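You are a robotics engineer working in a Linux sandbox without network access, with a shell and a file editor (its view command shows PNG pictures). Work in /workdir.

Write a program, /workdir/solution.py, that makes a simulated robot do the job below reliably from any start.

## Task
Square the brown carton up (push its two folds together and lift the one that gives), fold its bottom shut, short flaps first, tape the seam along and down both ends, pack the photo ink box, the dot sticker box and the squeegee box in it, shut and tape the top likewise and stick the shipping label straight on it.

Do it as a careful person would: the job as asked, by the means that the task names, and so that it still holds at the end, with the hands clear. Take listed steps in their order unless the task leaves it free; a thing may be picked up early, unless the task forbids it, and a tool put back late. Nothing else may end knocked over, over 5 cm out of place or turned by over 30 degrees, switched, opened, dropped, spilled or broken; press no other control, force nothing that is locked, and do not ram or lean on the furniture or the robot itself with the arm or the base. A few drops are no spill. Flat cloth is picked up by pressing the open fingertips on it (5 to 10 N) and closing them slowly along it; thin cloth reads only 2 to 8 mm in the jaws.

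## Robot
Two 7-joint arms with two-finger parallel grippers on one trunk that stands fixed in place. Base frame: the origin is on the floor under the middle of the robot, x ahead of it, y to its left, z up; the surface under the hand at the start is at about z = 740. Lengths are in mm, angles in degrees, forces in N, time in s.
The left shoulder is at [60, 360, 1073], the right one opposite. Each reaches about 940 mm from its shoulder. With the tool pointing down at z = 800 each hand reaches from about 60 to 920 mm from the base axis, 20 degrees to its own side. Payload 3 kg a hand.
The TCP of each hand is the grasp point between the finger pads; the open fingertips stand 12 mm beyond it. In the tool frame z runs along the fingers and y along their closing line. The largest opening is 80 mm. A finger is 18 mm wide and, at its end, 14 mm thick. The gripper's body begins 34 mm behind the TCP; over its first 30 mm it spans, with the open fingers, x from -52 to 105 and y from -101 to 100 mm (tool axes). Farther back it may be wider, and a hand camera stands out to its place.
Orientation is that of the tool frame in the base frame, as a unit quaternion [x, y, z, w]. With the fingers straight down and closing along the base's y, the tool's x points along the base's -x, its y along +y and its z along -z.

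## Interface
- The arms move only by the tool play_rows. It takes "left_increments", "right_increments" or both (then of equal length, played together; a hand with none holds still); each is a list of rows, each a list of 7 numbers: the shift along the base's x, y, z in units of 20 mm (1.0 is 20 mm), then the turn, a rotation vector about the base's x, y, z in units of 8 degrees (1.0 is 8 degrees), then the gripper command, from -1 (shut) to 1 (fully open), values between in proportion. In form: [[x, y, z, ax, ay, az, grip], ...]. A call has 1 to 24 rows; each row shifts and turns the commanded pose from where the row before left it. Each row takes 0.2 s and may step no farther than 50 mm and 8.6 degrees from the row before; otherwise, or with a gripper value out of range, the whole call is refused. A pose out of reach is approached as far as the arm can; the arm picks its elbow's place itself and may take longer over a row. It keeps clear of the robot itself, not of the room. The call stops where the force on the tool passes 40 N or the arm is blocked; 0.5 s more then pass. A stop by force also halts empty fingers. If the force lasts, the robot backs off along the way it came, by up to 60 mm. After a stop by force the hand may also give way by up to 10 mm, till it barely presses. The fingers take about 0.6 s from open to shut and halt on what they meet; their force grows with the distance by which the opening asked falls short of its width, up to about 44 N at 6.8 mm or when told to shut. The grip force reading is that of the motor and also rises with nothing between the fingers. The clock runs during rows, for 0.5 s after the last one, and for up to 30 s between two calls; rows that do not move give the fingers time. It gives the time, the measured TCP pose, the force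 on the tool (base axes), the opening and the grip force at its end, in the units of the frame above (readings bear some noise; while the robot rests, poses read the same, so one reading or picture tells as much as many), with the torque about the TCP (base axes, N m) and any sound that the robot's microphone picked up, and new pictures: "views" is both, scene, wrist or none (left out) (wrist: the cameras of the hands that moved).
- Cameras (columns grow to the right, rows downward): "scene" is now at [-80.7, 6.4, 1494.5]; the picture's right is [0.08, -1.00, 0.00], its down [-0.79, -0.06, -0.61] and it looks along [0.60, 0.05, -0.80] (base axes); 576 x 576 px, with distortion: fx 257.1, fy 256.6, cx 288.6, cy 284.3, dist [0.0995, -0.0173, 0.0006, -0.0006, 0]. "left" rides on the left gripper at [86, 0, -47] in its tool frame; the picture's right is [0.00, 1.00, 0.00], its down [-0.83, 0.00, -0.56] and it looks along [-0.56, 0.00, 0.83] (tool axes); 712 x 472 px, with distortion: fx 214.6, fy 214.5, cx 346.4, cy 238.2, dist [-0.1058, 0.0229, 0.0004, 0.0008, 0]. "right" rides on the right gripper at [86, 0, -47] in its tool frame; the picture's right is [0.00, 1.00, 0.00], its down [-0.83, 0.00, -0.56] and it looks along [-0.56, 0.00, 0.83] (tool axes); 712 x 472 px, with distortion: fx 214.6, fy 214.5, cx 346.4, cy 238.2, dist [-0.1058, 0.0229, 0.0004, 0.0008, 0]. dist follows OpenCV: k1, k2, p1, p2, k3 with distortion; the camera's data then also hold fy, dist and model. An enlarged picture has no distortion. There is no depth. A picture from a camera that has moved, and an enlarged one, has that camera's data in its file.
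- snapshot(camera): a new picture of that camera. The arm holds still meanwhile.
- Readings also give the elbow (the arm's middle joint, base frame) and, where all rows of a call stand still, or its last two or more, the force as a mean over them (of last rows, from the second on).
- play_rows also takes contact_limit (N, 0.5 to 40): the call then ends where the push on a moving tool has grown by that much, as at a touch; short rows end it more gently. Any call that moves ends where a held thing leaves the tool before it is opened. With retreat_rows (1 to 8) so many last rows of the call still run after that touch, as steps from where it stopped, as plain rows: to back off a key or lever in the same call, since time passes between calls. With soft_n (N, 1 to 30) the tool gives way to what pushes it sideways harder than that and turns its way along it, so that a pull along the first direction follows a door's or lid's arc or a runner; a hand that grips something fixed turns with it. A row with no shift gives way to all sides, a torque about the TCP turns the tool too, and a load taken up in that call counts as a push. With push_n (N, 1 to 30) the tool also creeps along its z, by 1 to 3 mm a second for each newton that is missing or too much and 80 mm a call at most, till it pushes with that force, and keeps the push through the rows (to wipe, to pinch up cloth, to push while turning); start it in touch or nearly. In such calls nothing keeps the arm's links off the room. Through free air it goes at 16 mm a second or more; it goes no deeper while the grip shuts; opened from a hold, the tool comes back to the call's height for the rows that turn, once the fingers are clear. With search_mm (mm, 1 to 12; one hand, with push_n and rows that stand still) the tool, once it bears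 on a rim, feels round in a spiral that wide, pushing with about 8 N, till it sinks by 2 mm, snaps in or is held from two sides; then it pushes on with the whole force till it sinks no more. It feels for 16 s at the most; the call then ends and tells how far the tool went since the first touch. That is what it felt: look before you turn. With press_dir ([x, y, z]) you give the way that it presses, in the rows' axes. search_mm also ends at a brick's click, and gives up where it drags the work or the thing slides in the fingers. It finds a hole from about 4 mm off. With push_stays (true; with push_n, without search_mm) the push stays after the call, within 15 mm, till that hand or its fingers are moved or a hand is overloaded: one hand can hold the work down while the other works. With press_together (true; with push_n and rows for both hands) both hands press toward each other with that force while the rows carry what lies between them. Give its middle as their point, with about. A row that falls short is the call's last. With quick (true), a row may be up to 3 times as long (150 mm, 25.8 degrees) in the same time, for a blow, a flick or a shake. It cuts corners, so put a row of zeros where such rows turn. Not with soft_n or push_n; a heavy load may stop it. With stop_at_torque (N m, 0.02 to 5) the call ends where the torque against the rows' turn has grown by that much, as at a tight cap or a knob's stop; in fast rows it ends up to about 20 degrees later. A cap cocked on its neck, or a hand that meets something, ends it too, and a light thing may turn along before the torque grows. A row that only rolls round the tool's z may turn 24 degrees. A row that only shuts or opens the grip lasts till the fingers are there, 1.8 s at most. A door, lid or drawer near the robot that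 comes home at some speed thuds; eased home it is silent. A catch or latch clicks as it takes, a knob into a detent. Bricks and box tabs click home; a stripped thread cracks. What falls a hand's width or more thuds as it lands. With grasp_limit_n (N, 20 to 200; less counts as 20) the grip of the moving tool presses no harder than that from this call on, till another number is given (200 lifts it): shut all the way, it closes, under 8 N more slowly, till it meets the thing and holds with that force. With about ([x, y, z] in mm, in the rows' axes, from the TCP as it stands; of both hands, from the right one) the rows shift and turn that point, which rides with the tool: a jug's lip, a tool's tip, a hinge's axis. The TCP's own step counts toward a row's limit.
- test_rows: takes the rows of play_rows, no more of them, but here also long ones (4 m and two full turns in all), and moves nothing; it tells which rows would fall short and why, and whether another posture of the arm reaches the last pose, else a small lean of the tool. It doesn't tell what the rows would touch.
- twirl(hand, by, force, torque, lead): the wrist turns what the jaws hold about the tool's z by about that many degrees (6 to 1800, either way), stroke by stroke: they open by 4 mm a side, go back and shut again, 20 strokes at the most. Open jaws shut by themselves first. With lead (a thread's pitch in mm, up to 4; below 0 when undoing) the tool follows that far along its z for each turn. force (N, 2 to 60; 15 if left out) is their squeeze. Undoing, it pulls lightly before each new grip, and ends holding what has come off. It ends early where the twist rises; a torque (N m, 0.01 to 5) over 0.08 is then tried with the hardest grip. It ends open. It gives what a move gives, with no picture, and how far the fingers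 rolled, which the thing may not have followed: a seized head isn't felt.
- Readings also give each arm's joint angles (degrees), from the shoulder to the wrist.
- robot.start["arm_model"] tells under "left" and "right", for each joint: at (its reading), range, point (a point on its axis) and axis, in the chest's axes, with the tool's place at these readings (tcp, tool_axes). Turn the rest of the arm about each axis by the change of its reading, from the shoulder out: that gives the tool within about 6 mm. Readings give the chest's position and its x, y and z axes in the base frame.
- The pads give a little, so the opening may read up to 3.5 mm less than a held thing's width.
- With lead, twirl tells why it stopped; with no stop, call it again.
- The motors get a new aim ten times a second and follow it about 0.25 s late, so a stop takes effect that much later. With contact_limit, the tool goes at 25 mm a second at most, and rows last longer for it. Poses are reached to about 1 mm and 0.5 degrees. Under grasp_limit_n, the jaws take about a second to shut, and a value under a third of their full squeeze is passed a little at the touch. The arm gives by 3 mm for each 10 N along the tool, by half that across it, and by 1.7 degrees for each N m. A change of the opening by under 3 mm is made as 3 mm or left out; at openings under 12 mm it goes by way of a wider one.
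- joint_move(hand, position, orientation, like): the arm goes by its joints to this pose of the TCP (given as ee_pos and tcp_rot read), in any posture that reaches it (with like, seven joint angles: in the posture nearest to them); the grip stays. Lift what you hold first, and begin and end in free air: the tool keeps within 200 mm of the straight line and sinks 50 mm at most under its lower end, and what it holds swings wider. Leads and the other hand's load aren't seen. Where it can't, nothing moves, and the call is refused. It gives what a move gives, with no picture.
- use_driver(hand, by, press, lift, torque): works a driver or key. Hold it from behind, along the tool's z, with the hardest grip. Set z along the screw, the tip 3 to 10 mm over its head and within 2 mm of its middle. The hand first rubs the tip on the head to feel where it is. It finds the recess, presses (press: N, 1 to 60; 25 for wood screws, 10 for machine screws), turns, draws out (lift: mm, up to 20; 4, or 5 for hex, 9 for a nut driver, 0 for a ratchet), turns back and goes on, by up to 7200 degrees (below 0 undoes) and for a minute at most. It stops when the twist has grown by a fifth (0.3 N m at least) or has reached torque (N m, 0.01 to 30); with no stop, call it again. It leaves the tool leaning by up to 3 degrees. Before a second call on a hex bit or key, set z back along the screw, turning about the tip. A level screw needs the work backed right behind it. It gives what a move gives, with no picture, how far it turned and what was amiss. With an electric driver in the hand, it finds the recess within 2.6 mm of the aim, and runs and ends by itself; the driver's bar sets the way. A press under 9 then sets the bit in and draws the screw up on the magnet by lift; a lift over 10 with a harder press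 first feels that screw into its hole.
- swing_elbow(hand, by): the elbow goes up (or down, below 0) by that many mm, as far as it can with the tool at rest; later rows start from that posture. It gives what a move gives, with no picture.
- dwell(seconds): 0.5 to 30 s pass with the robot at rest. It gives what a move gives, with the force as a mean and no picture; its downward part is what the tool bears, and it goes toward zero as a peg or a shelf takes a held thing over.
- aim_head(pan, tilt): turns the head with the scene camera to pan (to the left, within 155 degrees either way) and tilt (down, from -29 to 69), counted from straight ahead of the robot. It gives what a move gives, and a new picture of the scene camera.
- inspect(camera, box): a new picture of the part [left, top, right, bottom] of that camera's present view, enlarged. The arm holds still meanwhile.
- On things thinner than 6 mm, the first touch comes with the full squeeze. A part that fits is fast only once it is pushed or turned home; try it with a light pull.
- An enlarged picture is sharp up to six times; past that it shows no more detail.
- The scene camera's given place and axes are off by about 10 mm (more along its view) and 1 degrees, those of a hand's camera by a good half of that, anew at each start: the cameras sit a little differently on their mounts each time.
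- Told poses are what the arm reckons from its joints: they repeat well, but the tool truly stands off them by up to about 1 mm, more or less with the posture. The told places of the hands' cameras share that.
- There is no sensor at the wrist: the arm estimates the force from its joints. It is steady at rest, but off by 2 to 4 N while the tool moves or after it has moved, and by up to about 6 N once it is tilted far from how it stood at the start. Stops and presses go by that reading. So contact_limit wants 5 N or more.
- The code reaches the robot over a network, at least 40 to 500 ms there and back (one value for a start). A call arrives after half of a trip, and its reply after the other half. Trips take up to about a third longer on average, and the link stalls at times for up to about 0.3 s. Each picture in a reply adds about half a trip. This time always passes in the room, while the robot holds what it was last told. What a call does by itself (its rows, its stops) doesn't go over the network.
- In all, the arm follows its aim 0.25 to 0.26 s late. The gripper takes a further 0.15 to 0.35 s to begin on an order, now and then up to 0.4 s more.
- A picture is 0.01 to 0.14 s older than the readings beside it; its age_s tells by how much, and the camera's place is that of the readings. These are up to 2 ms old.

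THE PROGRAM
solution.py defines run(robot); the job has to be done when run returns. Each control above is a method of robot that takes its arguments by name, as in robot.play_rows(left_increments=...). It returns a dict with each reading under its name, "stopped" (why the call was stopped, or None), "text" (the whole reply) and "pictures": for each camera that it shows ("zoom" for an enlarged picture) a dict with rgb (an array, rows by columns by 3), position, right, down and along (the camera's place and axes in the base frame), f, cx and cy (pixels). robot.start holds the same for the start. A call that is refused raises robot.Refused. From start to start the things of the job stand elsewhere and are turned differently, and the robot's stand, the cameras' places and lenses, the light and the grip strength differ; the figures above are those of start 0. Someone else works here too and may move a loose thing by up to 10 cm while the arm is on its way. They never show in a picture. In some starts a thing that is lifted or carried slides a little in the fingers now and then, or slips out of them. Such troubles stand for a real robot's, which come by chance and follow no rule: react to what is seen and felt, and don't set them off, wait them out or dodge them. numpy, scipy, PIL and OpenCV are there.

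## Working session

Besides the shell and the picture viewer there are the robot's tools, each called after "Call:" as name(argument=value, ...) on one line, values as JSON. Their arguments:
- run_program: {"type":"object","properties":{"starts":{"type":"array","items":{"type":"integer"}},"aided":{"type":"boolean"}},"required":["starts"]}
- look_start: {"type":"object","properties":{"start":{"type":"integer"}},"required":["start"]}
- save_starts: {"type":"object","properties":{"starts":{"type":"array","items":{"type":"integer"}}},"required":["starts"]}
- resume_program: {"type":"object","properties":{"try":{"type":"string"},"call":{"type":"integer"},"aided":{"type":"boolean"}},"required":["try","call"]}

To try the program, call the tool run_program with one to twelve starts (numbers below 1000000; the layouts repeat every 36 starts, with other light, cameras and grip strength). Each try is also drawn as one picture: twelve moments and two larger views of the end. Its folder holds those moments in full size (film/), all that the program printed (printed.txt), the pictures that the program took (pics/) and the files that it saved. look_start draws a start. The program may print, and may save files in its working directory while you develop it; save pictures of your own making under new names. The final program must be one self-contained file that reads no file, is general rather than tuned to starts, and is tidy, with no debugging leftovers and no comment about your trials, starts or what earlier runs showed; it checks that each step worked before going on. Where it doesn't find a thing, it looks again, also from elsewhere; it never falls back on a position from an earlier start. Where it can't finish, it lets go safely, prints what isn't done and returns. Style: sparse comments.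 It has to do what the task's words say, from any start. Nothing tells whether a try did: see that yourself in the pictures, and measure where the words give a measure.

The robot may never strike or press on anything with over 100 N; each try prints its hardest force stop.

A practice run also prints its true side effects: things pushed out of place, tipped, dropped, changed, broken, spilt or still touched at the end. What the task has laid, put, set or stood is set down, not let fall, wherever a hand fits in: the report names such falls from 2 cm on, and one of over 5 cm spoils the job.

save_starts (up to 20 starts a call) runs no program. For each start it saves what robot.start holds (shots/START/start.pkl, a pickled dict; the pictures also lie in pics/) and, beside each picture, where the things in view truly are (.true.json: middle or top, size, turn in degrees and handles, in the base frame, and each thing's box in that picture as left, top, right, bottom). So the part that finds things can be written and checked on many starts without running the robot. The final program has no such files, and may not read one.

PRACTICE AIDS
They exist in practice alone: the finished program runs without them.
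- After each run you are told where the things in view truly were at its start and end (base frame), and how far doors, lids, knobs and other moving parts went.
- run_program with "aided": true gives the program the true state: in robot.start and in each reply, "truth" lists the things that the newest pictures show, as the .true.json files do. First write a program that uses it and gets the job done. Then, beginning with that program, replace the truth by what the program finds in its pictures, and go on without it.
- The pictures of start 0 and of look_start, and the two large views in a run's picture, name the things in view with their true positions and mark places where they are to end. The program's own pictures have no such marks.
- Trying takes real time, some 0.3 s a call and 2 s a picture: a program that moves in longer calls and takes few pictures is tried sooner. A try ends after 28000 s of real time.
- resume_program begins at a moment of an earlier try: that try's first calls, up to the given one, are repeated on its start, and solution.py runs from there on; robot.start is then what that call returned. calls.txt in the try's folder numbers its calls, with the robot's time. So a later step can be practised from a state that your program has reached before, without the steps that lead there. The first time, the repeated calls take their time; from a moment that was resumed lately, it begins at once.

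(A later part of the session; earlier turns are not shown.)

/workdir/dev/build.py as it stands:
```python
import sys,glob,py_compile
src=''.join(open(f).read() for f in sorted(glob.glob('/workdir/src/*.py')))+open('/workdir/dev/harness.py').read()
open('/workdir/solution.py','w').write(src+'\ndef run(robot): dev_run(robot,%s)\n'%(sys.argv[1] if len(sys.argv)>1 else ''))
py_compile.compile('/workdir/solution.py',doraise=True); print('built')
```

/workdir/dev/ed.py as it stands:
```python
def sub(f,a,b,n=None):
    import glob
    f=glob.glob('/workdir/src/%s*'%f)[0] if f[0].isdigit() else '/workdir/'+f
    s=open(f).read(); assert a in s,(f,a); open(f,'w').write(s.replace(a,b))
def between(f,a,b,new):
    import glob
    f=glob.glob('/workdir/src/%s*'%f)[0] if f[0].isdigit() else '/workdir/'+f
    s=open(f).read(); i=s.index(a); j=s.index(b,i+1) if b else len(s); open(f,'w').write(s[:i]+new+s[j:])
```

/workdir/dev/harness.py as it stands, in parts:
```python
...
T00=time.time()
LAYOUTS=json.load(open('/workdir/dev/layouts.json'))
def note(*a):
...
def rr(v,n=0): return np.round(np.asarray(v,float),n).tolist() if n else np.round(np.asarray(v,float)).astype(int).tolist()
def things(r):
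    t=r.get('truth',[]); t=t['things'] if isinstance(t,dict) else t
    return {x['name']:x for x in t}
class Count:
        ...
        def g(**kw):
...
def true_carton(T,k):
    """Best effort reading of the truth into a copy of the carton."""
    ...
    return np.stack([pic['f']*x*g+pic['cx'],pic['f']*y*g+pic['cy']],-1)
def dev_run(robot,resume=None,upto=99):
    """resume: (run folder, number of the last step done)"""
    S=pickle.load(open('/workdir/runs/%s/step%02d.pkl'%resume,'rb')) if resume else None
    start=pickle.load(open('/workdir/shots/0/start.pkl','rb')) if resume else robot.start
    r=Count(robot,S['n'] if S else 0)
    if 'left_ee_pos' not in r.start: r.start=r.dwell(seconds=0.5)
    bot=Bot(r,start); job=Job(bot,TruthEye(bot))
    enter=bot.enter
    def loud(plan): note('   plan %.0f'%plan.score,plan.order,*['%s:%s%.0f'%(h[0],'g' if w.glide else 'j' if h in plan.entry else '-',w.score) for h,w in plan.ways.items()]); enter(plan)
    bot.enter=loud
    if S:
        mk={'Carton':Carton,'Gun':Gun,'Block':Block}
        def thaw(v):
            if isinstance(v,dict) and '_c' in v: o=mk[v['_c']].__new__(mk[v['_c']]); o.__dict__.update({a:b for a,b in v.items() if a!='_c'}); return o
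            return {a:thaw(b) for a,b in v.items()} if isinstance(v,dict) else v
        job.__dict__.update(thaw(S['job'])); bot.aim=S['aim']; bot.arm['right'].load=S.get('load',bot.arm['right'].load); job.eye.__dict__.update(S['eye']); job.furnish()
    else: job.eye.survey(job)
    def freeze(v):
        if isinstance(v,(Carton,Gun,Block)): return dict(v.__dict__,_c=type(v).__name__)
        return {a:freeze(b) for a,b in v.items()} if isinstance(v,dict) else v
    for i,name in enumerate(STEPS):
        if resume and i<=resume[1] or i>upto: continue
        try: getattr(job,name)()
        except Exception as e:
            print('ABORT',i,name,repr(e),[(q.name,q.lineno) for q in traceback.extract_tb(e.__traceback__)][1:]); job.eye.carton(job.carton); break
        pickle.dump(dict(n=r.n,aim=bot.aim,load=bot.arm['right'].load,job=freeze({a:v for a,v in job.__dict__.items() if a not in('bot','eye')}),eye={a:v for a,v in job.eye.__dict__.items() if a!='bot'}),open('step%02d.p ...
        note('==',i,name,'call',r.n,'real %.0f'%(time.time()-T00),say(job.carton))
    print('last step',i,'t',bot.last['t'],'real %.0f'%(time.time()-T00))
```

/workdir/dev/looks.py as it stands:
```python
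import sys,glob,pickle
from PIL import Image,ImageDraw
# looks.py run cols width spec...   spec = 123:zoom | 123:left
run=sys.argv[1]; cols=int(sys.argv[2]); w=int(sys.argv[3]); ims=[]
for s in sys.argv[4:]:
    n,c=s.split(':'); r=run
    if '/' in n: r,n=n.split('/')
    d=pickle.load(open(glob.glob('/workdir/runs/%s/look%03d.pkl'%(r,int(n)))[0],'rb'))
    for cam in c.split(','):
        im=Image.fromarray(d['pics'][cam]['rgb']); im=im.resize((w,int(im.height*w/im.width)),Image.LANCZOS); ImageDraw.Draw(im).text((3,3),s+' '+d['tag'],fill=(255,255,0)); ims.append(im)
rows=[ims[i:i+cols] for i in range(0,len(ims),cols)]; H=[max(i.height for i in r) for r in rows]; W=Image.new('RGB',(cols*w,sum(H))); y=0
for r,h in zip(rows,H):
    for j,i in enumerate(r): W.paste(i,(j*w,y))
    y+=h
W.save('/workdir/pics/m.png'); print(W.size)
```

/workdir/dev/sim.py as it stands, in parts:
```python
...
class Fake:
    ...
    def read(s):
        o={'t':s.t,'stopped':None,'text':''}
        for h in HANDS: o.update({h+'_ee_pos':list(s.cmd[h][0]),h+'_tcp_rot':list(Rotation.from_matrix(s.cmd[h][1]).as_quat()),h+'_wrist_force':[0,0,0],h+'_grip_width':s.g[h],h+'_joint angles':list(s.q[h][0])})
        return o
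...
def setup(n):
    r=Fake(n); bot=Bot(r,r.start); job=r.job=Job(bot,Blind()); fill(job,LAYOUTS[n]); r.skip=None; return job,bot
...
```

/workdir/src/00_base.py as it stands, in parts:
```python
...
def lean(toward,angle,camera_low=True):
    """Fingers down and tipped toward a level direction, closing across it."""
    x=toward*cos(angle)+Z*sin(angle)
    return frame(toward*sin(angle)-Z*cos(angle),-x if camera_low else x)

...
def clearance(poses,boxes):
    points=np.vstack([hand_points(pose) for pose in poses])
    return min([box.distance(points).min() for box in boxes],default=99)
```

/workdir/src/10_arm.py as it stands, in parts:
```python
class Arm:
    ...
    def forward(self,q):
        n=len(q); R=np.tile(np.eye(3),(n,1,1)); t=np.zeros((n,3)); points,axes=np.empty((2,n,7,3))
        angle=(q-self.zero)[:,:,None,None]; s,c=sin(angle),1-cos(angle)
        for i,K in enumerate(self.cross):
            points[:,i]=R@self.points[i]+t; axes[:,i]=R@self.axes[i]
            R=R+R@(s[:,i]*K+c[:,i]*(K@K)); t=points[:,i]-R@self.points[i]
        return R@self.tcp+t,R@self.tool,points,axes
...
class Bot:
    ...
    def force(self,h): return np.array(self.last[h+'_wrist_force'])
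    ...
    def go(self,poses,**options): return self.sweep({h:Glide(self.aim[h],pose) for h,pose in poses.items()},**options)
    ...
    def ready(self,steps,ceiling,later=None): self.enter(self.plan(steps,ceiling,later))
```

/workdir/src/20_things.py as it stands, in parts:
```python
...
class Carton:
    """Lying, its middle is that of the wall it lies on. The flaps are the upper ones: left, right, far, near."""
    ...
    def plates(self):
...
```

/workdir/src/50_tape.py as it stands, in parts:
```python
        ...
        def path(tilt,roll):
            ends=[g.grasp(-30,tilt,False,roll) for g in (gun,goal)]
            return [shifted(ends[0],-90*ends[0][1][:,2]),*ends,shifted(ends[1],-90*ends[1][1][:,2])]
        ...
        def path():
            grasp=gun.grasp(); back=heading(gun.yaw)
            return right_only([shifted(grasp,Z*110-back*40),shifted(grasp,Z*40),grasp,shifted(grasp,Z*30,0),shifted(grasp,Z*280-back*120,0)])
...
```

```bash
cd /workdir
cat > dev/x_open.py <<'E'
def experiment(job):
    bot=job.bot; k=job.carton; r=bot.robot
    def hands(lt,lz,rt,rz,sq,lift=0,z=0):
        u=-k.left; R=lean(u,lt); left=k.middle+u*(sq/2-105)+Z*(lz+z)-12*R[:,2]+9*R[:,0]
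        Q=lean(-u,rt,False); right=k.middle+u*(255-sq/2)+Z*(rz+lift+z)-12*Q[:,2]-9*Q[:,0]
        return dict(left=(left,R,50),right=(right,Q,50))
    first=True
    for v in VARS:
        if first: bot.ready([hands(*v,-24,0,25)],job.ceiling); first=False
        bot.go(hands(*v,-24,0,0.5),step=10); bot.go(hands(*v,-4),step=6,hold=2)
        f0=(bot.force('right')-bot.force('left'))@-k.left/2; F=[]
        def f(): return round(float((bot.force('right')-bot.force('left'))@-k.left/2-f0))
        sq=-4
        try:
            while f()<6 and sq<14: sq+=1.5; bot.go(hands(*v,sq),hold=1); F.append(f())
            F.append('lift@%.1f'%sq); bot.go(hands(*v,sq,12),step=4,hold=1); F.append(f())
            for i in range(8):
                sq+=1.5; bot.go(hands(*v,sq,12),hold=1); F.append(f())
                if f()>27: break
        except Trouble as t: F.append('stop')
        T=things(r.snapshot(camera='left')); T.update(things(r.snapshot(camera='right'))); g=lambda n:T.get('brown carton '+n,{}).get('now')
        print(v,F,'skew',g('left wall'),g('back wall'),'tilt',T.get('brown carton',{}).get('tilt'))
        bot.go(hands(*v,2,0),step=4); bot.go(hands(*v,-24,0,0.5),step=8); bot.go(hands(*v,-24,0,25))
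        T=things(r.snapshot(camera='left')); T.update(things(r.snapshot(camera='right'))); t=true_carton(T,k); k.__dict__.update(t.__dict__); print('   rest',k.skew)
VARS=[(6,4.1,-4,2.5),(6,4.1,8,8.7),(6,4.1,8,7),(6,4.1,8,10.4),(6,5.6,8,8.7),(4,2.6,8,8.7),(6,4.1,8,5),(6,4.1,2,4),(6,4.1,-4,2.5)]
E
python3 - <<'E'
import sys; sys.path.insert(0,'/workdir/dev')
from ed import *
sub('dev/harness.py',"def dev_run(robot,resume=None,upto=99):","def dev_run(robot,resume=None,upto=99,then=None):")
sub('dev/harness.py',"    print('last step'","    if then: then(job)\n    print('last step'")
sub('dev/build.py',"open('/workdir/dev/harness.py').read()","open('/workdir/dev/harness.py').read()+''.join(open('/workdir/dev/'+f).read() for f in sys.argv[2:])")
E
python3 dev/build.py "resume=('060_start0',0),upto=0,then=experiment" x_open.py
```

```text
built
```

Call:
resume_program(try="060_start0", call=10, aided=true)

```text
start 0: the program ran to its end; ended at 231 s after 207 calls; force stops 0; side effects: none; picture: runs/061_start0/film.png
truly, at the start (base frame, mm): brown carton middle [562.0, -103.0, 742.0], turned -45.0 degrees; photo ink box middle [336.0, -36.0, 761.0], turned -60.0 degrees; brown carton inside top [531.0, -134.0, 818.0], turned -45.0 degrees; dot sticker box middle [486.0, 30.0, 759.0], turned 152.0 degrees; squeegee box middle [645.0, 74.0, 752.0], turned -53.0 degrees; shipping label middle [548.0, 152.0, 815.0], turned -45.0 degrees; brown carton back bottom flap middle [605.0, -271.0, 751.0], turned to 0.0 degrees (shut 90.0, open 0.0); brown carton back wall middle [668.0, -209.0, 751.0], turned to 178.0 degrees (shut 90.0, open 0.0); brown carton front bottom flap middle [499.0, -165.0, 742.0], turned to 0.0 degrees (shut 90.0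, open 0.0); label feeder middle [566.0, 170.0, 777.0], turned -45.0 degrees; brown carton left bottom flap middle [481.0, -141.0, 748.0], turned to 0.0 degrees (shut 90.0, open 0.0); brown carton left wall middle [541.0, -81.0, 748.0], turned to 2.0 degrees (shut 90.0, open 0.0); brown carton back top flap middle [731.0, -146.0, 751.0], turned to 0.0 degrees (shut 90.0, open 0.0); brown carton front top flap middle [625.0, -40.0, 742.0], turned to 0.0 degrees (shut 90.0, open 0.0); brown carton left top flap middle [601.0, -21.0, 748.0], turned to 0.0 degrees (shut 90.0, open 0.0); carton leaflet middle [915.0, 102.0, 873.0], turned -45.0 degrees
truly, at the end (base frame, mm): brown carton middle [541.0, -172.0, 742.0], turned -51.0 degrees; photo ink box middle [336.0, -36.0, 761.0], turned -60.0 degrees; brown carton inside top [506.0, -200.0, 818.0], turned -51.0 degrees; dot sticker box middle [486.0, 30.0, 759.0], turned 152.0 degrees; squeegee box middle [645.0, 74.0, 752.0], turned -53.0 degrees; shipping label middle [548.0, 152.0, 815.0], turned -45.0 degrees; brown carton left wall middle [522.0, -149.0, 748.0], turned to 2.0 degrees (shut 90.0, open 0.0); brown carton back wall middle [635.0, -289.0, 751.0], turned to 178.0 degrees (shut 90.0, open 0.0); brown carton left top flap middle [588.0, -95.0, 748.0], turned to 0.0 degrees (shut 90.0, open 0.0); brown carton left bottom flap middle [456.0, -202.0, 748.0], turned to 0.0 degrees (shut 90.0, open 0.0); brown carton back bottom flap middle [566.0, -344.0, 751.0], turned to 0.0 degrees (shut 90.0, open 0.0); brown carton back top flap middle [704.0, -233.0, 751.0], turned to 0.0 degrees (shut 90.0, open 0.0); brown carton front top flap middle [610.0, -116.0, 742.0], turned to 0.0 degrees (shut 90.0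, open 0.0); brown carton front bottom flap middle [472.0, -228.0, 742.0], turned to 0.1 degrees (shut 90.0, open 0.0); red tape gun middle [874.0, -339.0, 769.0], turned 50.0 degrees; label feeder middle [566.0, 170.0, 777.0], turned -45.0 degrees
truly, parts that move: brown carton back bottom flap turns from 90 (shut) to 0 (open) degrees: 0 at the start, 0 to 0 on the way, 0 at the end; brown carton back wall turns from 90 (shut) to 0 (open) degrees: 178 at the start, 171.9 to 178 on the way, 178 at the end; brown carton front bottom flap turns from 90 (shut) to 0 (open) degrees: 0 at the start, 0 to 0.1 on the way, 0.1 at the end; brown carton left bottom flap turns from 90 (shut) to 0 (open) degrees: 0 at the start, 0 to 0 on the way, 0 at the end; brown carton left wall turns from 90 (shut) to 0 (open) degrees: 2 at the start, 2 to 8.2 on the way, 2 at the end; brown carton back top flap turns from 90 (shut) to 0 (open) degrees: 0 at the start, 0 to 0 on the way, 0 at the end; brown carton front top flap turns from 90 (shut) to 0 (open) degrees: 0 at the start, 0 to 0 on the way, 0 at the end; brown carton left top flap turns from 90 (shut) to 0 (open) degrees: 0 at the start, 0 to 0 on the way, 0 at the end
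(6, 4.1, -4, 2.5) [0, 0, 1, 4, 4, 7, 'lift@5.0', 5, 8, 10, 11, 13, 15, 17, 18, 21] skew 7.7 172.4 tilt 0
   rest 2.0
(6, 4.1, 8, 8.7) [0, 0, 2, 3, 5, 6, 'lift@5.0', 6, 8, 10, 11, 13, 15, 16, 18, 20] skew 7.7 172.3 tilt 0
   rest 2.0
(6, 4.1, 8, 7) [0, 0, 1, 3, 6, 'lift@3.5', 5, 6, 8, 10, 11, 12, 14, 16, 18] skew 6.9 173.1 tilt 0
   rest 2.0
(6, 4.1, 8, 10.4) [0, 1, 3, 5, 5, 8, 'lift@5.0', 7, 8, 11, 11, 14, 15, 17, 19, 21] skew 8.1 171.9 tilt 0
   rest 2.0
(6, 5.6, 8, 8.7) [0, 1, 4, 5, 7, 'lift@3.5', 6, 8, 11, 11, 13, 14, 16, 18, 20] skew 7.6 172.4 tilt 0
   rest 2.0
(4, 2.6, 8, 8.7) [1, 3, 5, 7, 'lift@2.0', 6, 8, 9, 12, 13, 15, 16, 18, 19] skew 7.5 172.5 tilt 0
   rest 2.0
(6, 4.1, 8, 5) [0, 2, 3, 5, 6, 'lift@3.5', 7, 8, 10, 12, 14, 15, 17, 19, 21] skew 2.1 178.0 tilt 2
   rest 2.0
(6, 4.1, 2, 4) [2, 4, 6, 'lift@0.5', 6, 8, 10, 11, 13, 15, 17, 18, 21] skew 2.0 178.0 tilt 2
   rest 2.0
(6, 4.1, -4, 2.5) [2, 4, 6, 'lift@0.5', 6, 7, 9, 12, 13, 14, 17, 19, 20] skew 7.7 172.3 tilt 0
   rest 2.0
last step 19 t 230.2 real 258
```

```bash
cd /workdir; cat > solution.py <<'E'
def run(robot):
    for c in ('left','right','scene'):
        t=robot.snapshot(camera=c)['truth']; t=t['things'] if isinstance(t,dict) else t
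        print(c,[(x['centre'],x.get('yaw')) for x in t if x['name'] in('brown carton','brown carton back wall')])
    robot.aim_head(pan=150,tilt=0)
E
grep -E '^(5[5-9]|6[0-9]) ' runs/060_start4/calls.txt | cut -c1-100; grep -A1 -B1 '^== 4' runs/060_start4/dev.txt | cut -c1-150
```

```text
55 83.7 s play_rows
56 84.9 s play_rows
57 87.8 s play_rows
58 89.6 s play_rows
59 89.7 s inspect
60 89.9 s snapshot
61 90.1 s snapshot
62 91.9 s play_rows
63 96.2 s joint_move
64 98.0 s play_rows
65 99.2 s play_rows
66 100.8 s play_rows
67 100.9 s inspect
68 101.1 s snapshot
69 101.3 s snapshot
   carton inv [601.0, -188.0] yaw-58.0 sk87 [65, 66, 0, 0] | moved [0, 1] -1 tilt 90
== 4 fold_short call 61 real 153 inv [601.0, -188.0] yaw-58.0 sk87 [65, 66, 0, 0]
   plan 20 ('left', 'right') l:j22 r:g27
```

Call:
resume_program(try="060_start4", call=65, aided=true)

```text
start 4: the program ran to its end; ended at 103 s after 4 calls; force stops 0; side effects: none; picture: runs/062_start4/film.png
truly, at the start (base frame, mm): brown carton middle [587.0, -132.0, 742.0], turned -54.0 degrees; photo ink box middle [363.0, -42.0, 761.0], turned -38.0 degrees; brown carton inside top [551.0, -158.0, 819.0], turned -54.0 degrees; dot sticker box middle [506.0, 60.0, 759.0], turned 25.0 degrees; squeegee box middle [764.0, 16.0, 752.0], turned 126.0 degrees; shipping label middle [583.0, 117.0, 815.0], turned -45.0 degrees; label feeder middle [602.0, 135.0, 777.0], turned -45.0 degrees; brown carton front bottom flap middle [515.0, -184.0, 742.0], turned to -0.0 degrees (shut 90.0, open 0.0); brown carton left bottom flap middle [501.0, -158.0, 748.0], turned to 0.0 degrees (shut 90.0, open 0.0); brown carton back bottom flap middle [603.0, -306.0, 751.0], turned to 0.0 degrees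 (shut 90.0, open 0.0); brown carton left top flap middle [639.0, -58.0, 748.0], turned to 0.0 degrees (shut 90.0, open 0.0); brown carton left wall middle [570.0, -108.0, 748.0], turned to 2.0 degrees (shut 90.0, open 0.0); brown carton back wall middle [675.0, -254.0, 751.0], turned to 178.0 degrees (shut 90.0, open 0.0); brown carton front top flap middle [659.0, -80.0, 742.0], turned to -0.0 degrees (shut 90.0, open 0.0); light switch rocker middle [908.0, 271.0, 1193.0], turned to 7.0 degrees (shut -7.0, open 7.0); carton leaflet middle [950.0, 66.0, 873.0], turned -45.0 degrees
truly, at the end (base frame, mm): brown carton middle [551.0, -225.0, 866.0], turned -69.0 degrees; photo ink box middle [363.0, -42.0, 761.0], turned -38.0 degrees; brown carton inside top [623.0, -197.0, 911.0], turned -69.0 degrees; dot sticker box middle [506.0, 60.0, 759.0], turned 25.0 degrees; shipping label middle [583.0, 117.0, 815.0], turned -45.0 degrees; brown carton front bottom flap middle [551.0, -225.0, 955.0], turned to -0.3 degrees (shut 90.0, open 0.0); brown carton left bottom flap middle [596.0, -133.0, 929.0], turned to 64.9 degrees (shut 90.0, open 0.0); brown carton back bottom flap middle [697.0, -175.0, 955.0], turned to -0.3 degrees (shut 90.0, open 0.0); brown carton right bottom flap middle [652.0, -267.0, 929.0], turned to 65.5 degrees (shut 90.0, open 0.0); brown carton left wall middle [585.0, -101.0, 866.0], turned to 87.1 degrees (shut 90.0, open 0.0); brown carton back wall middle [697.0, -175.0, 866.0], turned to 92.9 degrees (shut 90.0, open 0.0); brown carton left top flap middle [585.0, -101.0, 782.0], turned to 0.0 degrees (shut 90.0, open 0.0); brown carton back top flap middle [697.0, -175.0, 778.0], turned to 0.0 degrees (shut 90.0, open 0.0); brown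 carton front top flap middle [551.0, -224.0, 778.0], turned to 0.5 degrees (shut 90.0, open 0.0); label feeder middle [602.0, 135.0, 777.0], turned -45.0 degrees; carton leaflet middle [950.0, 66.0, 873.0], turned -45.0 degrees
truly, parts that move: brown carton front bottom flap turns from 90 (shut) to 0 (open) degrees: -0 at the start, -0.4 to 0.2 on the way, -0.3 at the end; brown carton left bottom flap turns from 90 (shut) to 0 (open) degrees: 0 at the start, -3.8 to 127.6 on the way, 64.9 at the end; brown carton back bottom flap turns from 90 (shut) to 0 (open) degrees: 0 at the start, -2 to 1.2 on the way, -0.3 at the end; brown carton left top flap turns from 90 (shut) to 0 (open) degrees: 0 at the start, 0 to 0 on the way, 0 at the end; brown carton left wall turns from 90 (shut) to 0 (open) degrees: 2 at the start, 2 to 131.4 on the way, 87.1 at the end; brown carton back wall turns from 90 (shut) to 0 (open) degrees: 178 at the start, 48.6 to 178 on the way, 92.9 at the end; brown carton front top flap turns from 90 (shut) to 0 (open) degrees: -0 at the start, -0 to 1.4 on the way, 0.5 at the end; light switch rocker turns from -7 (shut) to 7 (open) degrees: 7 at the start, 7 to 7 on the way, 7 at the end
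left [([697.0, -175.0, 866.0], None)]
right [([551.0, -225.0, 866.0], -69.0), ([697.0, -175.0, 866.0], None)]
scene [([551.0, -225.0, 866.0], -69.0), ([697.0, -175.0, 866.0], None)]
```

```bash
cd /workdir; grep -E '^(58|6[2-5]) ' runs/060_start4/dev.txt | sed 's/ M\[[^]]*\]//g'; cat > /tmp/a.py <<'E'
exec(open('/workdir/dev/sim.py').read().split("if __name__")[0])
import re
job,bot=setup(4)
k=Carton((601,-188),-58,'inverted',87,(65,66,0,0))
Q={}
for l in open('runs/060_start4/dev.txt'):
    if l[0].isdigit():
        for h,q in re.findall(r' ([lr])\[[^q]*q(\[[^]]*\])',l): Q[int(l.split()[0]),h]=np.array(eval(q),float)
for h,a,b in (('left',(58,'l'),(62,'l')),('right',(58,'r'),(62,'r')),('left',(62,'l'),(63,'l')),('right',(62,'r'),(64,'r')),('left',(63,'l'),(65,'l'))):
    line=Q[a]+(Q[b]-Q[a])*np.linspace(0,1,21)[:,None]; st=bot.arm[h].forward(line)
    print(h,a,b,rr([clearance([(p,R,80)],k.plates()) for p,R in zip(st[0],st[1])]))
E
python3 /tmp/a.py
```

```text
58 play t90 fold_short:516 l[520, -68, 1026] F[3, 1, 1] w80.1 q[26, 12, 18, 113, -1, 46, 76] r[680, -312, 1027] F[2, -2, -1] w80.1 q[-2, 18, 5, 100, 8, 67, -34]  
62 play t92 fold_long:522 l[520, -68, 1043] F[1, -1, 0] w80.1 q[26, 11, 18, 112, -1, 48, 76] r[681, -311, 1043] F[1, -1, 0] w80.1 q[-2, 17, 5, 99, 8, 69, -34]  
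63 join t96 fold_long:522 l[664, -58, 1059] F[2, -1, 0] w80.1 q[-21, 45, 63, 95, 3, 41, -69]  
64 play t98 fold_long:522 r[564, -210, 1035] F[2, 0, -2] w80.1 q[6, -5, 10, 132, 5, 45, -19]  
65 play t99 fold_long:522 l[665, -58, 990] F[3, 1, 0] w0.0 q[-20, 50, 60, 98, 1, 34, -73] r[565, -210, 1031] F[2, 0, -1] w80.1 q[6, -4, 10, 132, 5, 45, -19]  
left (58, 'l') (62, 'l') [60, 60, 60, 61, 61, 62, 62, 62, 63, 63, 64, 64, 65, 65, 66, 66, 66, 67, 67, 68, 68]
right (58, 'r') (62, 'r') [68, 69, 69, 69, 70, 70, 71, 71, 72, 72, 73, 73, 74, 74, 75, 75, 76, 76, 77, 77, 78]
left (62, 'l') (63, 'l') [68, 62, 54, 48, 44, 40, 38, 37, 33, 21, 9, -1, 0, -1, 4, 13, 22, 34, 37, 38, 46]
right (62, 'r') (64, 'r') [78, 78, 79, 79, 80, 80, 79, 77, 74, 71, 68, 66, 63, 60, 58, 55, 52, 49, 46, 42, 39]
left (63, 'l') (65, 'l') [46, 42, 39, 35, 32, 29, 25, 22, 19, 15, 12, 10, 8, 6, 4, 2, 1, 1, 1, 1, 1]
```

```bash
cd /workdir; for s in 1 7 13; do echo == $s; grep -E 'moved|held|packed' runs/060_start$s/dev.txt | grep -v -E 'moved \[-?[0-3], -?[0-3](, 0)?\] -?[0-2] ' | cut -c1-200; done; grep -E 'label' runs/060_start1/dev.txt | grep -v -E '^[0-9]' | cut -c1-120 | tail -5; grep -c . runs/060_start1/dev.txt; grep -E 'restage|rip|snap' runs/060_start1/dev.txt | sed 's/ q\[[^]]*\]//g; s/ M\[[^]]*\]//g' | cut -c1-110
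```

```text
== 1
   carton inv [574.5, -331.5] yaw-51.0 sk47 [0, 0, 0, 0] | moved [-2, -8] 0 tilt 90
   held gun {'name': 'red tape gun', 'centre': [650.0, -468.0, 1072.0], 'size': [307.0, 125.0, 58.0], 'yaw': 108.0, 'tilt': 91, 'foot_top_z': [911.0, 1233.0], 'handles': [[646.0, -464.0, 1167.0]]}
   carton inv [546.5, -261.5] yaw-61.0 sk87 [90, 90, 90, 90] | moved [-3, 12] 2 tilt 90
175 joint_move REFUSED it found no way there; nothing moved
175 joint_move REFUSED it found no way there; nothing moved
   held {'name': 'photo ink box', 'centre': [551.0, -318.0, 933.0], 'size': [105.0, 42.0, 42.0], 'yaw': -153.0, 'tilt': 24, 'foot_top_z': [906.0, 961.0]}
   packed {'name': 'photo ink box', 'centre': [545.0, -309.0, 768.0], 'size': [105.0, 42.0, 42.0], 'yaw': -153.0, 'tilt': 0, 'foot_top_z': [747.0, 789.0]}
   held {'name': 'dot sticker box', 'centre': [578.0, -370.0, 922.0], 'size': [58.0, 56.0, 38.0], 'yaw': -153.0, 'tilt': 0, 'foot_top_z': [903.0, 941.0]}
   packed {'name': 'dot sticker box', 'centre': [578.0, -370.0, 763.0], 'size': [58.0, 56.0, 38.0], 'yaw': -153.0, 'tilt': 0, 'foot_top_z': [744.0, 782.0]}
   held {'name': 'squeegee box', 'centre': [578.0, -370.0, 953.0], 'size': [90.0, 54.0, 24.0], 'yaw': -153.0, 'tilt': 0, 'foot_top_z': [941.0, 965.0]}
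   packed {'name': 'squeegee box', 'centre': [578.0, -368.0, 794.0], 'size': [90.0, 54.0, 24.0], 'yaw': -153.0, 'tilt': 0, 'foot_top_z': [781.0, 806.0]}
   carton upr [544.5, -284.0] yaw-64.0 sk93 [90, 90, 90, -60] | moved [-7, -6] 2 tilt 90
   carton upr [548.0, -283.5] yaw-62.0 sk93 [90, 90, 90, 84] | moved [4, 0] 2 tilt 90
   held gun {'name': 'red tape gun', 'centre': [650.0, -477.0, 1000.0], 'size': [307.0, 125.0, 58.0], 'yaw': 117.0, 'tilt': 90, 'foot_top_z': [839.0, 1160.0], 'handles': [[648.0, -473.0, 1095.0]]}
325 joint_move REFUSED it found no way there; nothing moved
   carton upr [545.3, -277.3] yaw-60.0 sk93 [90, 90, 90, 90] | moved [-1, 6] 2 tilt 90
   label held ([32, -33, 93], 'yaw', -150.0, -60, 'tilt', 55, [48, 138])
== 7
   carton inv [574.0, -190.5] yaw-51.0 sk47 [0, 0, 0, 0] | moved [-2, -8] 0 tilt 90
   held gun {'name': 'red tape gun', 'centre': [693.0, -319.0, 1074.0], 'size': [307.0, 125.0, 58.0], 'yaw': 126.0, 'tilt': 90, 'foot_top_z': [913.0, 1234.0], 'handles': [[691.0, -316.0, 1169.0]]}
   carton inv [541.5, -110.0] yaw-53.0 sk87 [90, 90, 90, 90] | moved [-22, 33] 1 tilt 90
   held {'name': 'photo ink box', 'centre': [544.0, -177.0, 934.0], 'size': [105.0, 42.0, 42.0], 'yaw': 35.0, 'tilt': 24, 'foot_top_z': [906.0, 962.0]}
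   packed {'name': 'photo ink box', 'centre': [538.0, -169.0, 768.0], 'size': [105.0, 42.0, 42.0], 'yaw': 35.0, 'tilt': 0, 'foot_top_z': [747.0, 789.0]}
   held {'name': 'dot sticker box', 'centre': [578.0, -225.0, 922.0], 'size': [58.0, 56.0, 38.0], 'yaw': 34.0, 'tilt': 0, 'foot_top_z': [903.0, 942.0]}
   packed {'name': 'dot sticker box', 'centre': [578.0, -225.0, 763.0], 'size': [58.0, 56.0, 38.0], 'yaw': 35.0, 'tilt': 0, 'foot_top_z': [744.0, 782.0]}
   held {'name': 'squeegee box', 'centre': [579.0, -226.0, 954.0], 'size': [90.0, 54.0, 24.0], 'yaw': -145.0, 'tilt': 0, 'foot_top_z': [942.0, 966.0]}
   packed {'name': 'squeegee box', 'centre': [579.0, -227.0, 794.0], 'size': [90.0, 54.0, 24.0], 'yaw': -145.0, 'tilt': 0, 'foot_top_z': [781.0, 806.0]}
   held gun {'name': 'red tape gun', 'centre': [677.0, -336.0, 1000.0], 'size': [307.0, 125.0, 58.0], 'yaw': 118.0, 'tilt': 90, 'foot_top_z': [839.0, 1161.0], 'handles': [[675.0, -333.0, 1095.0]]}
   carton upr [562.5, -142.6] yaw-57.0 sk93 [90, 90, 90, 90] | moved [-1, 4] 2 tilt 90
   label held ([32, -34, 93], 'yaw', -147.0, -57, 'tilt', 55, [48, 138])
== 13
   carton inv [575.5, -260.0] yaw-51.0 sk46 [0, 0, 0, 0] | moved [-1, -7] 0 tilt 90
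   held gun {'name': 'red tape gun', 'centre': [687.0, -400.0, 1075.0], 'size': [307.0, 125.0, 58.0], 'yaw': 74.0, 'tilt': 99, 'foot_top_z': [911.0, 1238.0], 'handles': [[673.0, -404.0, 1169.0]]}
   carton inv [553.0, -205.0] yaw-55.0 sk90 [87, 87, 52, 50] | moved [-10, 12] 3 tilt 90
   carton upr [534.0, -327.0] yaw-58.0 sk91 [1, 1, 0, 0] | moved [-46, -28] -1 tilt 126
   carton upr [550.5, -319.5] yaw-74.0 sk93 [1, 1, 44, 0] | moved [16, 8] -16 tilt 114
   label pressed ([-6, -33, 13], 'yaw', -150.0, -60, 'tilt', 0, [-1, 26])
   label open ([-4, -33, 11], 'yaw', -150.0, -60, 'tilt', 0, [0, 23])
   label out ([0, -33, 0], 'yaw', -150.0, -60, 'tilt', 0, [0, 0])
   label done ([60, -31, 0], 'yaw', -155.0, -60, 'tilt', 0, [0, 0])
== 19 label call 388 real 907 upr [545.3, -277.3] yaw-60.0 sk93 [90, 90, 90, 90]
365
102 play t166 roll:562 r[630, -432, 1117] F[0, -2, -1] w22.1 rip 
103 play t168 roll:562 r[589, -352, 1135] F[0, -2, 7] w22.1 rip 
105 play t172 roll:562 r[564, -304, 1135] F[1, -1, 10] w21.8 rip 
109 play t180 roll:562 r[517, -212, 1135] F[0, -2, 9] w21.8 rip, rip 
110 play t182 roll:562 r[496, -169, 1134] F[-1, -1, 8] w21.8 rip 
112 play t186 tape:580 r[430, -39, 1057] F[-2, 5, -3] w22.4 rip 
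113 play t188 roll:562 r[431, -41, 1009] F[-2, 5, -2] w22.8 rip 
116 play t194 tape:582 r[464, -105, 1192] F[-1, 2, -2] w22.1 snap 
213 play t386 restage:684 l[354, 41, 1059] F[0, 1, -1] w79.6 r[669, -188, 932] F[0, 1, 1] w79.6  
214 play t389 restage:684 l[354, 41, 1059] F[2, 2, -1] w79.6 r[718, -90, 928] F[1, 1, -1] w79.6  
215 play t391 restage:684 l[354, 41, 1059] F[2, 2, -1] w79.6 r[718, -90, 880] F[-1, 2, -1] w79.6  
222 play t400 restage:685 r[718, -90, 940] F[0, 2, 0] w52.7  
223 play t404 restage:685 r[430, -111, 940] F[-1, 1, -1] w52.7  
224 play t407 restage:685 r[430, -112, 793] F[0, -1, -1] w52.7  
225 play t409 restage:685 r[431, -112, 762] F[-1, 0, -1] w52.7  
226 play t411 restage:686 r[431, -112, 762] F[-1, 0, 0] w79.6  
227 play t413 restage:686 r[430, -112, 940] F[-1, -2, -1] w79.6  
308 play t550 roll:562 r[630, -442, 1042] F[0, -1, -4] w22.1 rip 
310 play t554 tape:575 r[587, -363, 1060] F[0, 0, 6] w21.8 rip 
312 play t557 roll:562 r[562, -315, 1060] F[2, -3, 9] w21.8 rip 
316 play t566 roll:562 r[512, -224, 1060] F[1, -1, 9] w21.8 rip, rip 
317 play t568 roll:562 r[489, -182, 1059] F[-1, -2, 7] w21.8 rip 
319 play t572 tape:580 r[422, -54, 981] F[-3, 4, -3] w22.4 rip 
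320 play t574 roll:562 r[423, -56, 933] F[-1, 2, -4] w22.8 rip, snap, rip 
322 play t577 tape:582 r[414, -37, 1017] F[0, 0, -3] w22.8 snap 
```

```bash
cd /workdir; ls runs/060_start1 | grep look | tr '\n' ' '; grep -E '^== (8|17|9) ' runs/060_start1/dev.txt; grep -E '^(99|10[0-3]|30[5-9]|310) ' runs/060_start1/dev.txt | sed 's/ q\[[^]]*\]//g';  grep -E '^(10[3-6]|28[7-9]|290) ' runs/060_start7/dev.txt | sed 's/ q\[[^]]*\]//g'; python3 dev/looks.py 060_start7 3 560 130:left,right 315:right 102:zoom,left,right
```

```text
look010.pkl look022.pkl look036.pkl look041.pkl look054.pkl look061.pkl look071.pkl look076.pkl look083.pkl look085.pkl look089.pkl look099.pkl look127.pkl look142.pkl look162.pkl look166.pkl look170.pkl look181.pkl look188.pkl look190.pkl look194.pkl look203.pkl look210.pkl look212.pkl look217.pkl look229.pkl look233.pkl look241.pkl look248.pkl look256.pkl look267.pkl look277.pkl look282.pkl look289.pkl look291.pkl look295.pkl look305.pkl look335.pkl look337.pkl look339.pkl look352.pkl look355.pkl look358.pkl look361.pkl look364.pkl look367.pkl look370.pkl look374.pkl look377.pkl look380.pkl look383.pkl look388.pkl == 8 park_gun call 127 real 380 inv [546.5, -261.5] yaw-61.0 sk87 [90, 90, 90, 90]
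== 9 flip call 142 real 430 upr [579.5, -370.5] yaw-62.0 sk93 [0, 0, 0, 1]
== 17 park_gun call 335 real 815 upr [545.3, -277.3] yaw-60.0 sk93 [90, 90, 90, 90]
100 play t162 tape:568 r[642, -453, 1057] F[1, 1, -3] M[-0.31, -0.03, 0.05] w21.8  
101 play t164 roll:562 r[631, -435, 1061] F[2, -3, -4] M[-0.68, -0.69, -0.16] w22.1  
102 play t166 roll:562 r[630, -432, 1117] F[0, -2, -1] M[-0.28, -0.24, -0.27] w22.1 rip 
103 play t168 roll:562 r[589, -352, 1135] F[0, -2, 7] M[-0.02, -0.3, 0.16] w22.1 rip 
306 play t546 tape:568 r[641, -463, 983] F[0, 1, -4] M[-0.08, 0.04, 0.04] w21.8  
307 play t548 roll:562 r[631, -444, 987] F[2, -4, -4] M[-0.61, -0.53, -0.05] w22.1  
308 play t550 roll:562 r[630, -442, 1042] F[0, -1, -4] M[-0.43, -0.26, -0.19] w22.1 rip 
309 play t552 roll:562 r[588, -363, 1060] F[0, 0, 0] M[-0.11, -0.16, -0.03] w21.8  
310 play t554 tape:575 r[587, -363, 1060] F[0, 0, 6] M[-0.19, -0.2, -0.01] w21.8 rip 
103 play t142 tape:568 r[682, -305, 1057] F[2, 0, -4] M[0.12, 0.3, 0.36] w21.8  
104 play t143 roll:562 r[670, -290, 1060] F[5, -4, -4] M[-0.67, -0.37, 0.3] w21.8  
105 play t145 roll:562 r[668, -287, 1117] F[4, -3, -4] M[-0.25, -0.13, 0.26] w21.8 rip, rip 
106 play t147 roll:562 r[616, -214, 1134] F[3, -3, -2] M[0.35, 0.18, 0.37] w21.8  
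287 play t423 tape:568 r[669, -321, 983] F[1, 2, -2] M[-0.33, 0.39, 0.19] w21.8  
288 play t424 roll:562 r[658, -304, 987] F[5, -3, -5] M[-0.41, -0.38, 0.38] w21.8 rip 
289 play t426 roll:562 r[656, -301, 1043] F[4, 0, -4] M[-0.25, -0.06, 0.13] w21.8 rip, rip 
290 play t428 roll:562 r[609, -224, 1059] F[3, 1, -1] M[0.28, 0.37, 0.14] w21.8  
(1680, 931)
```

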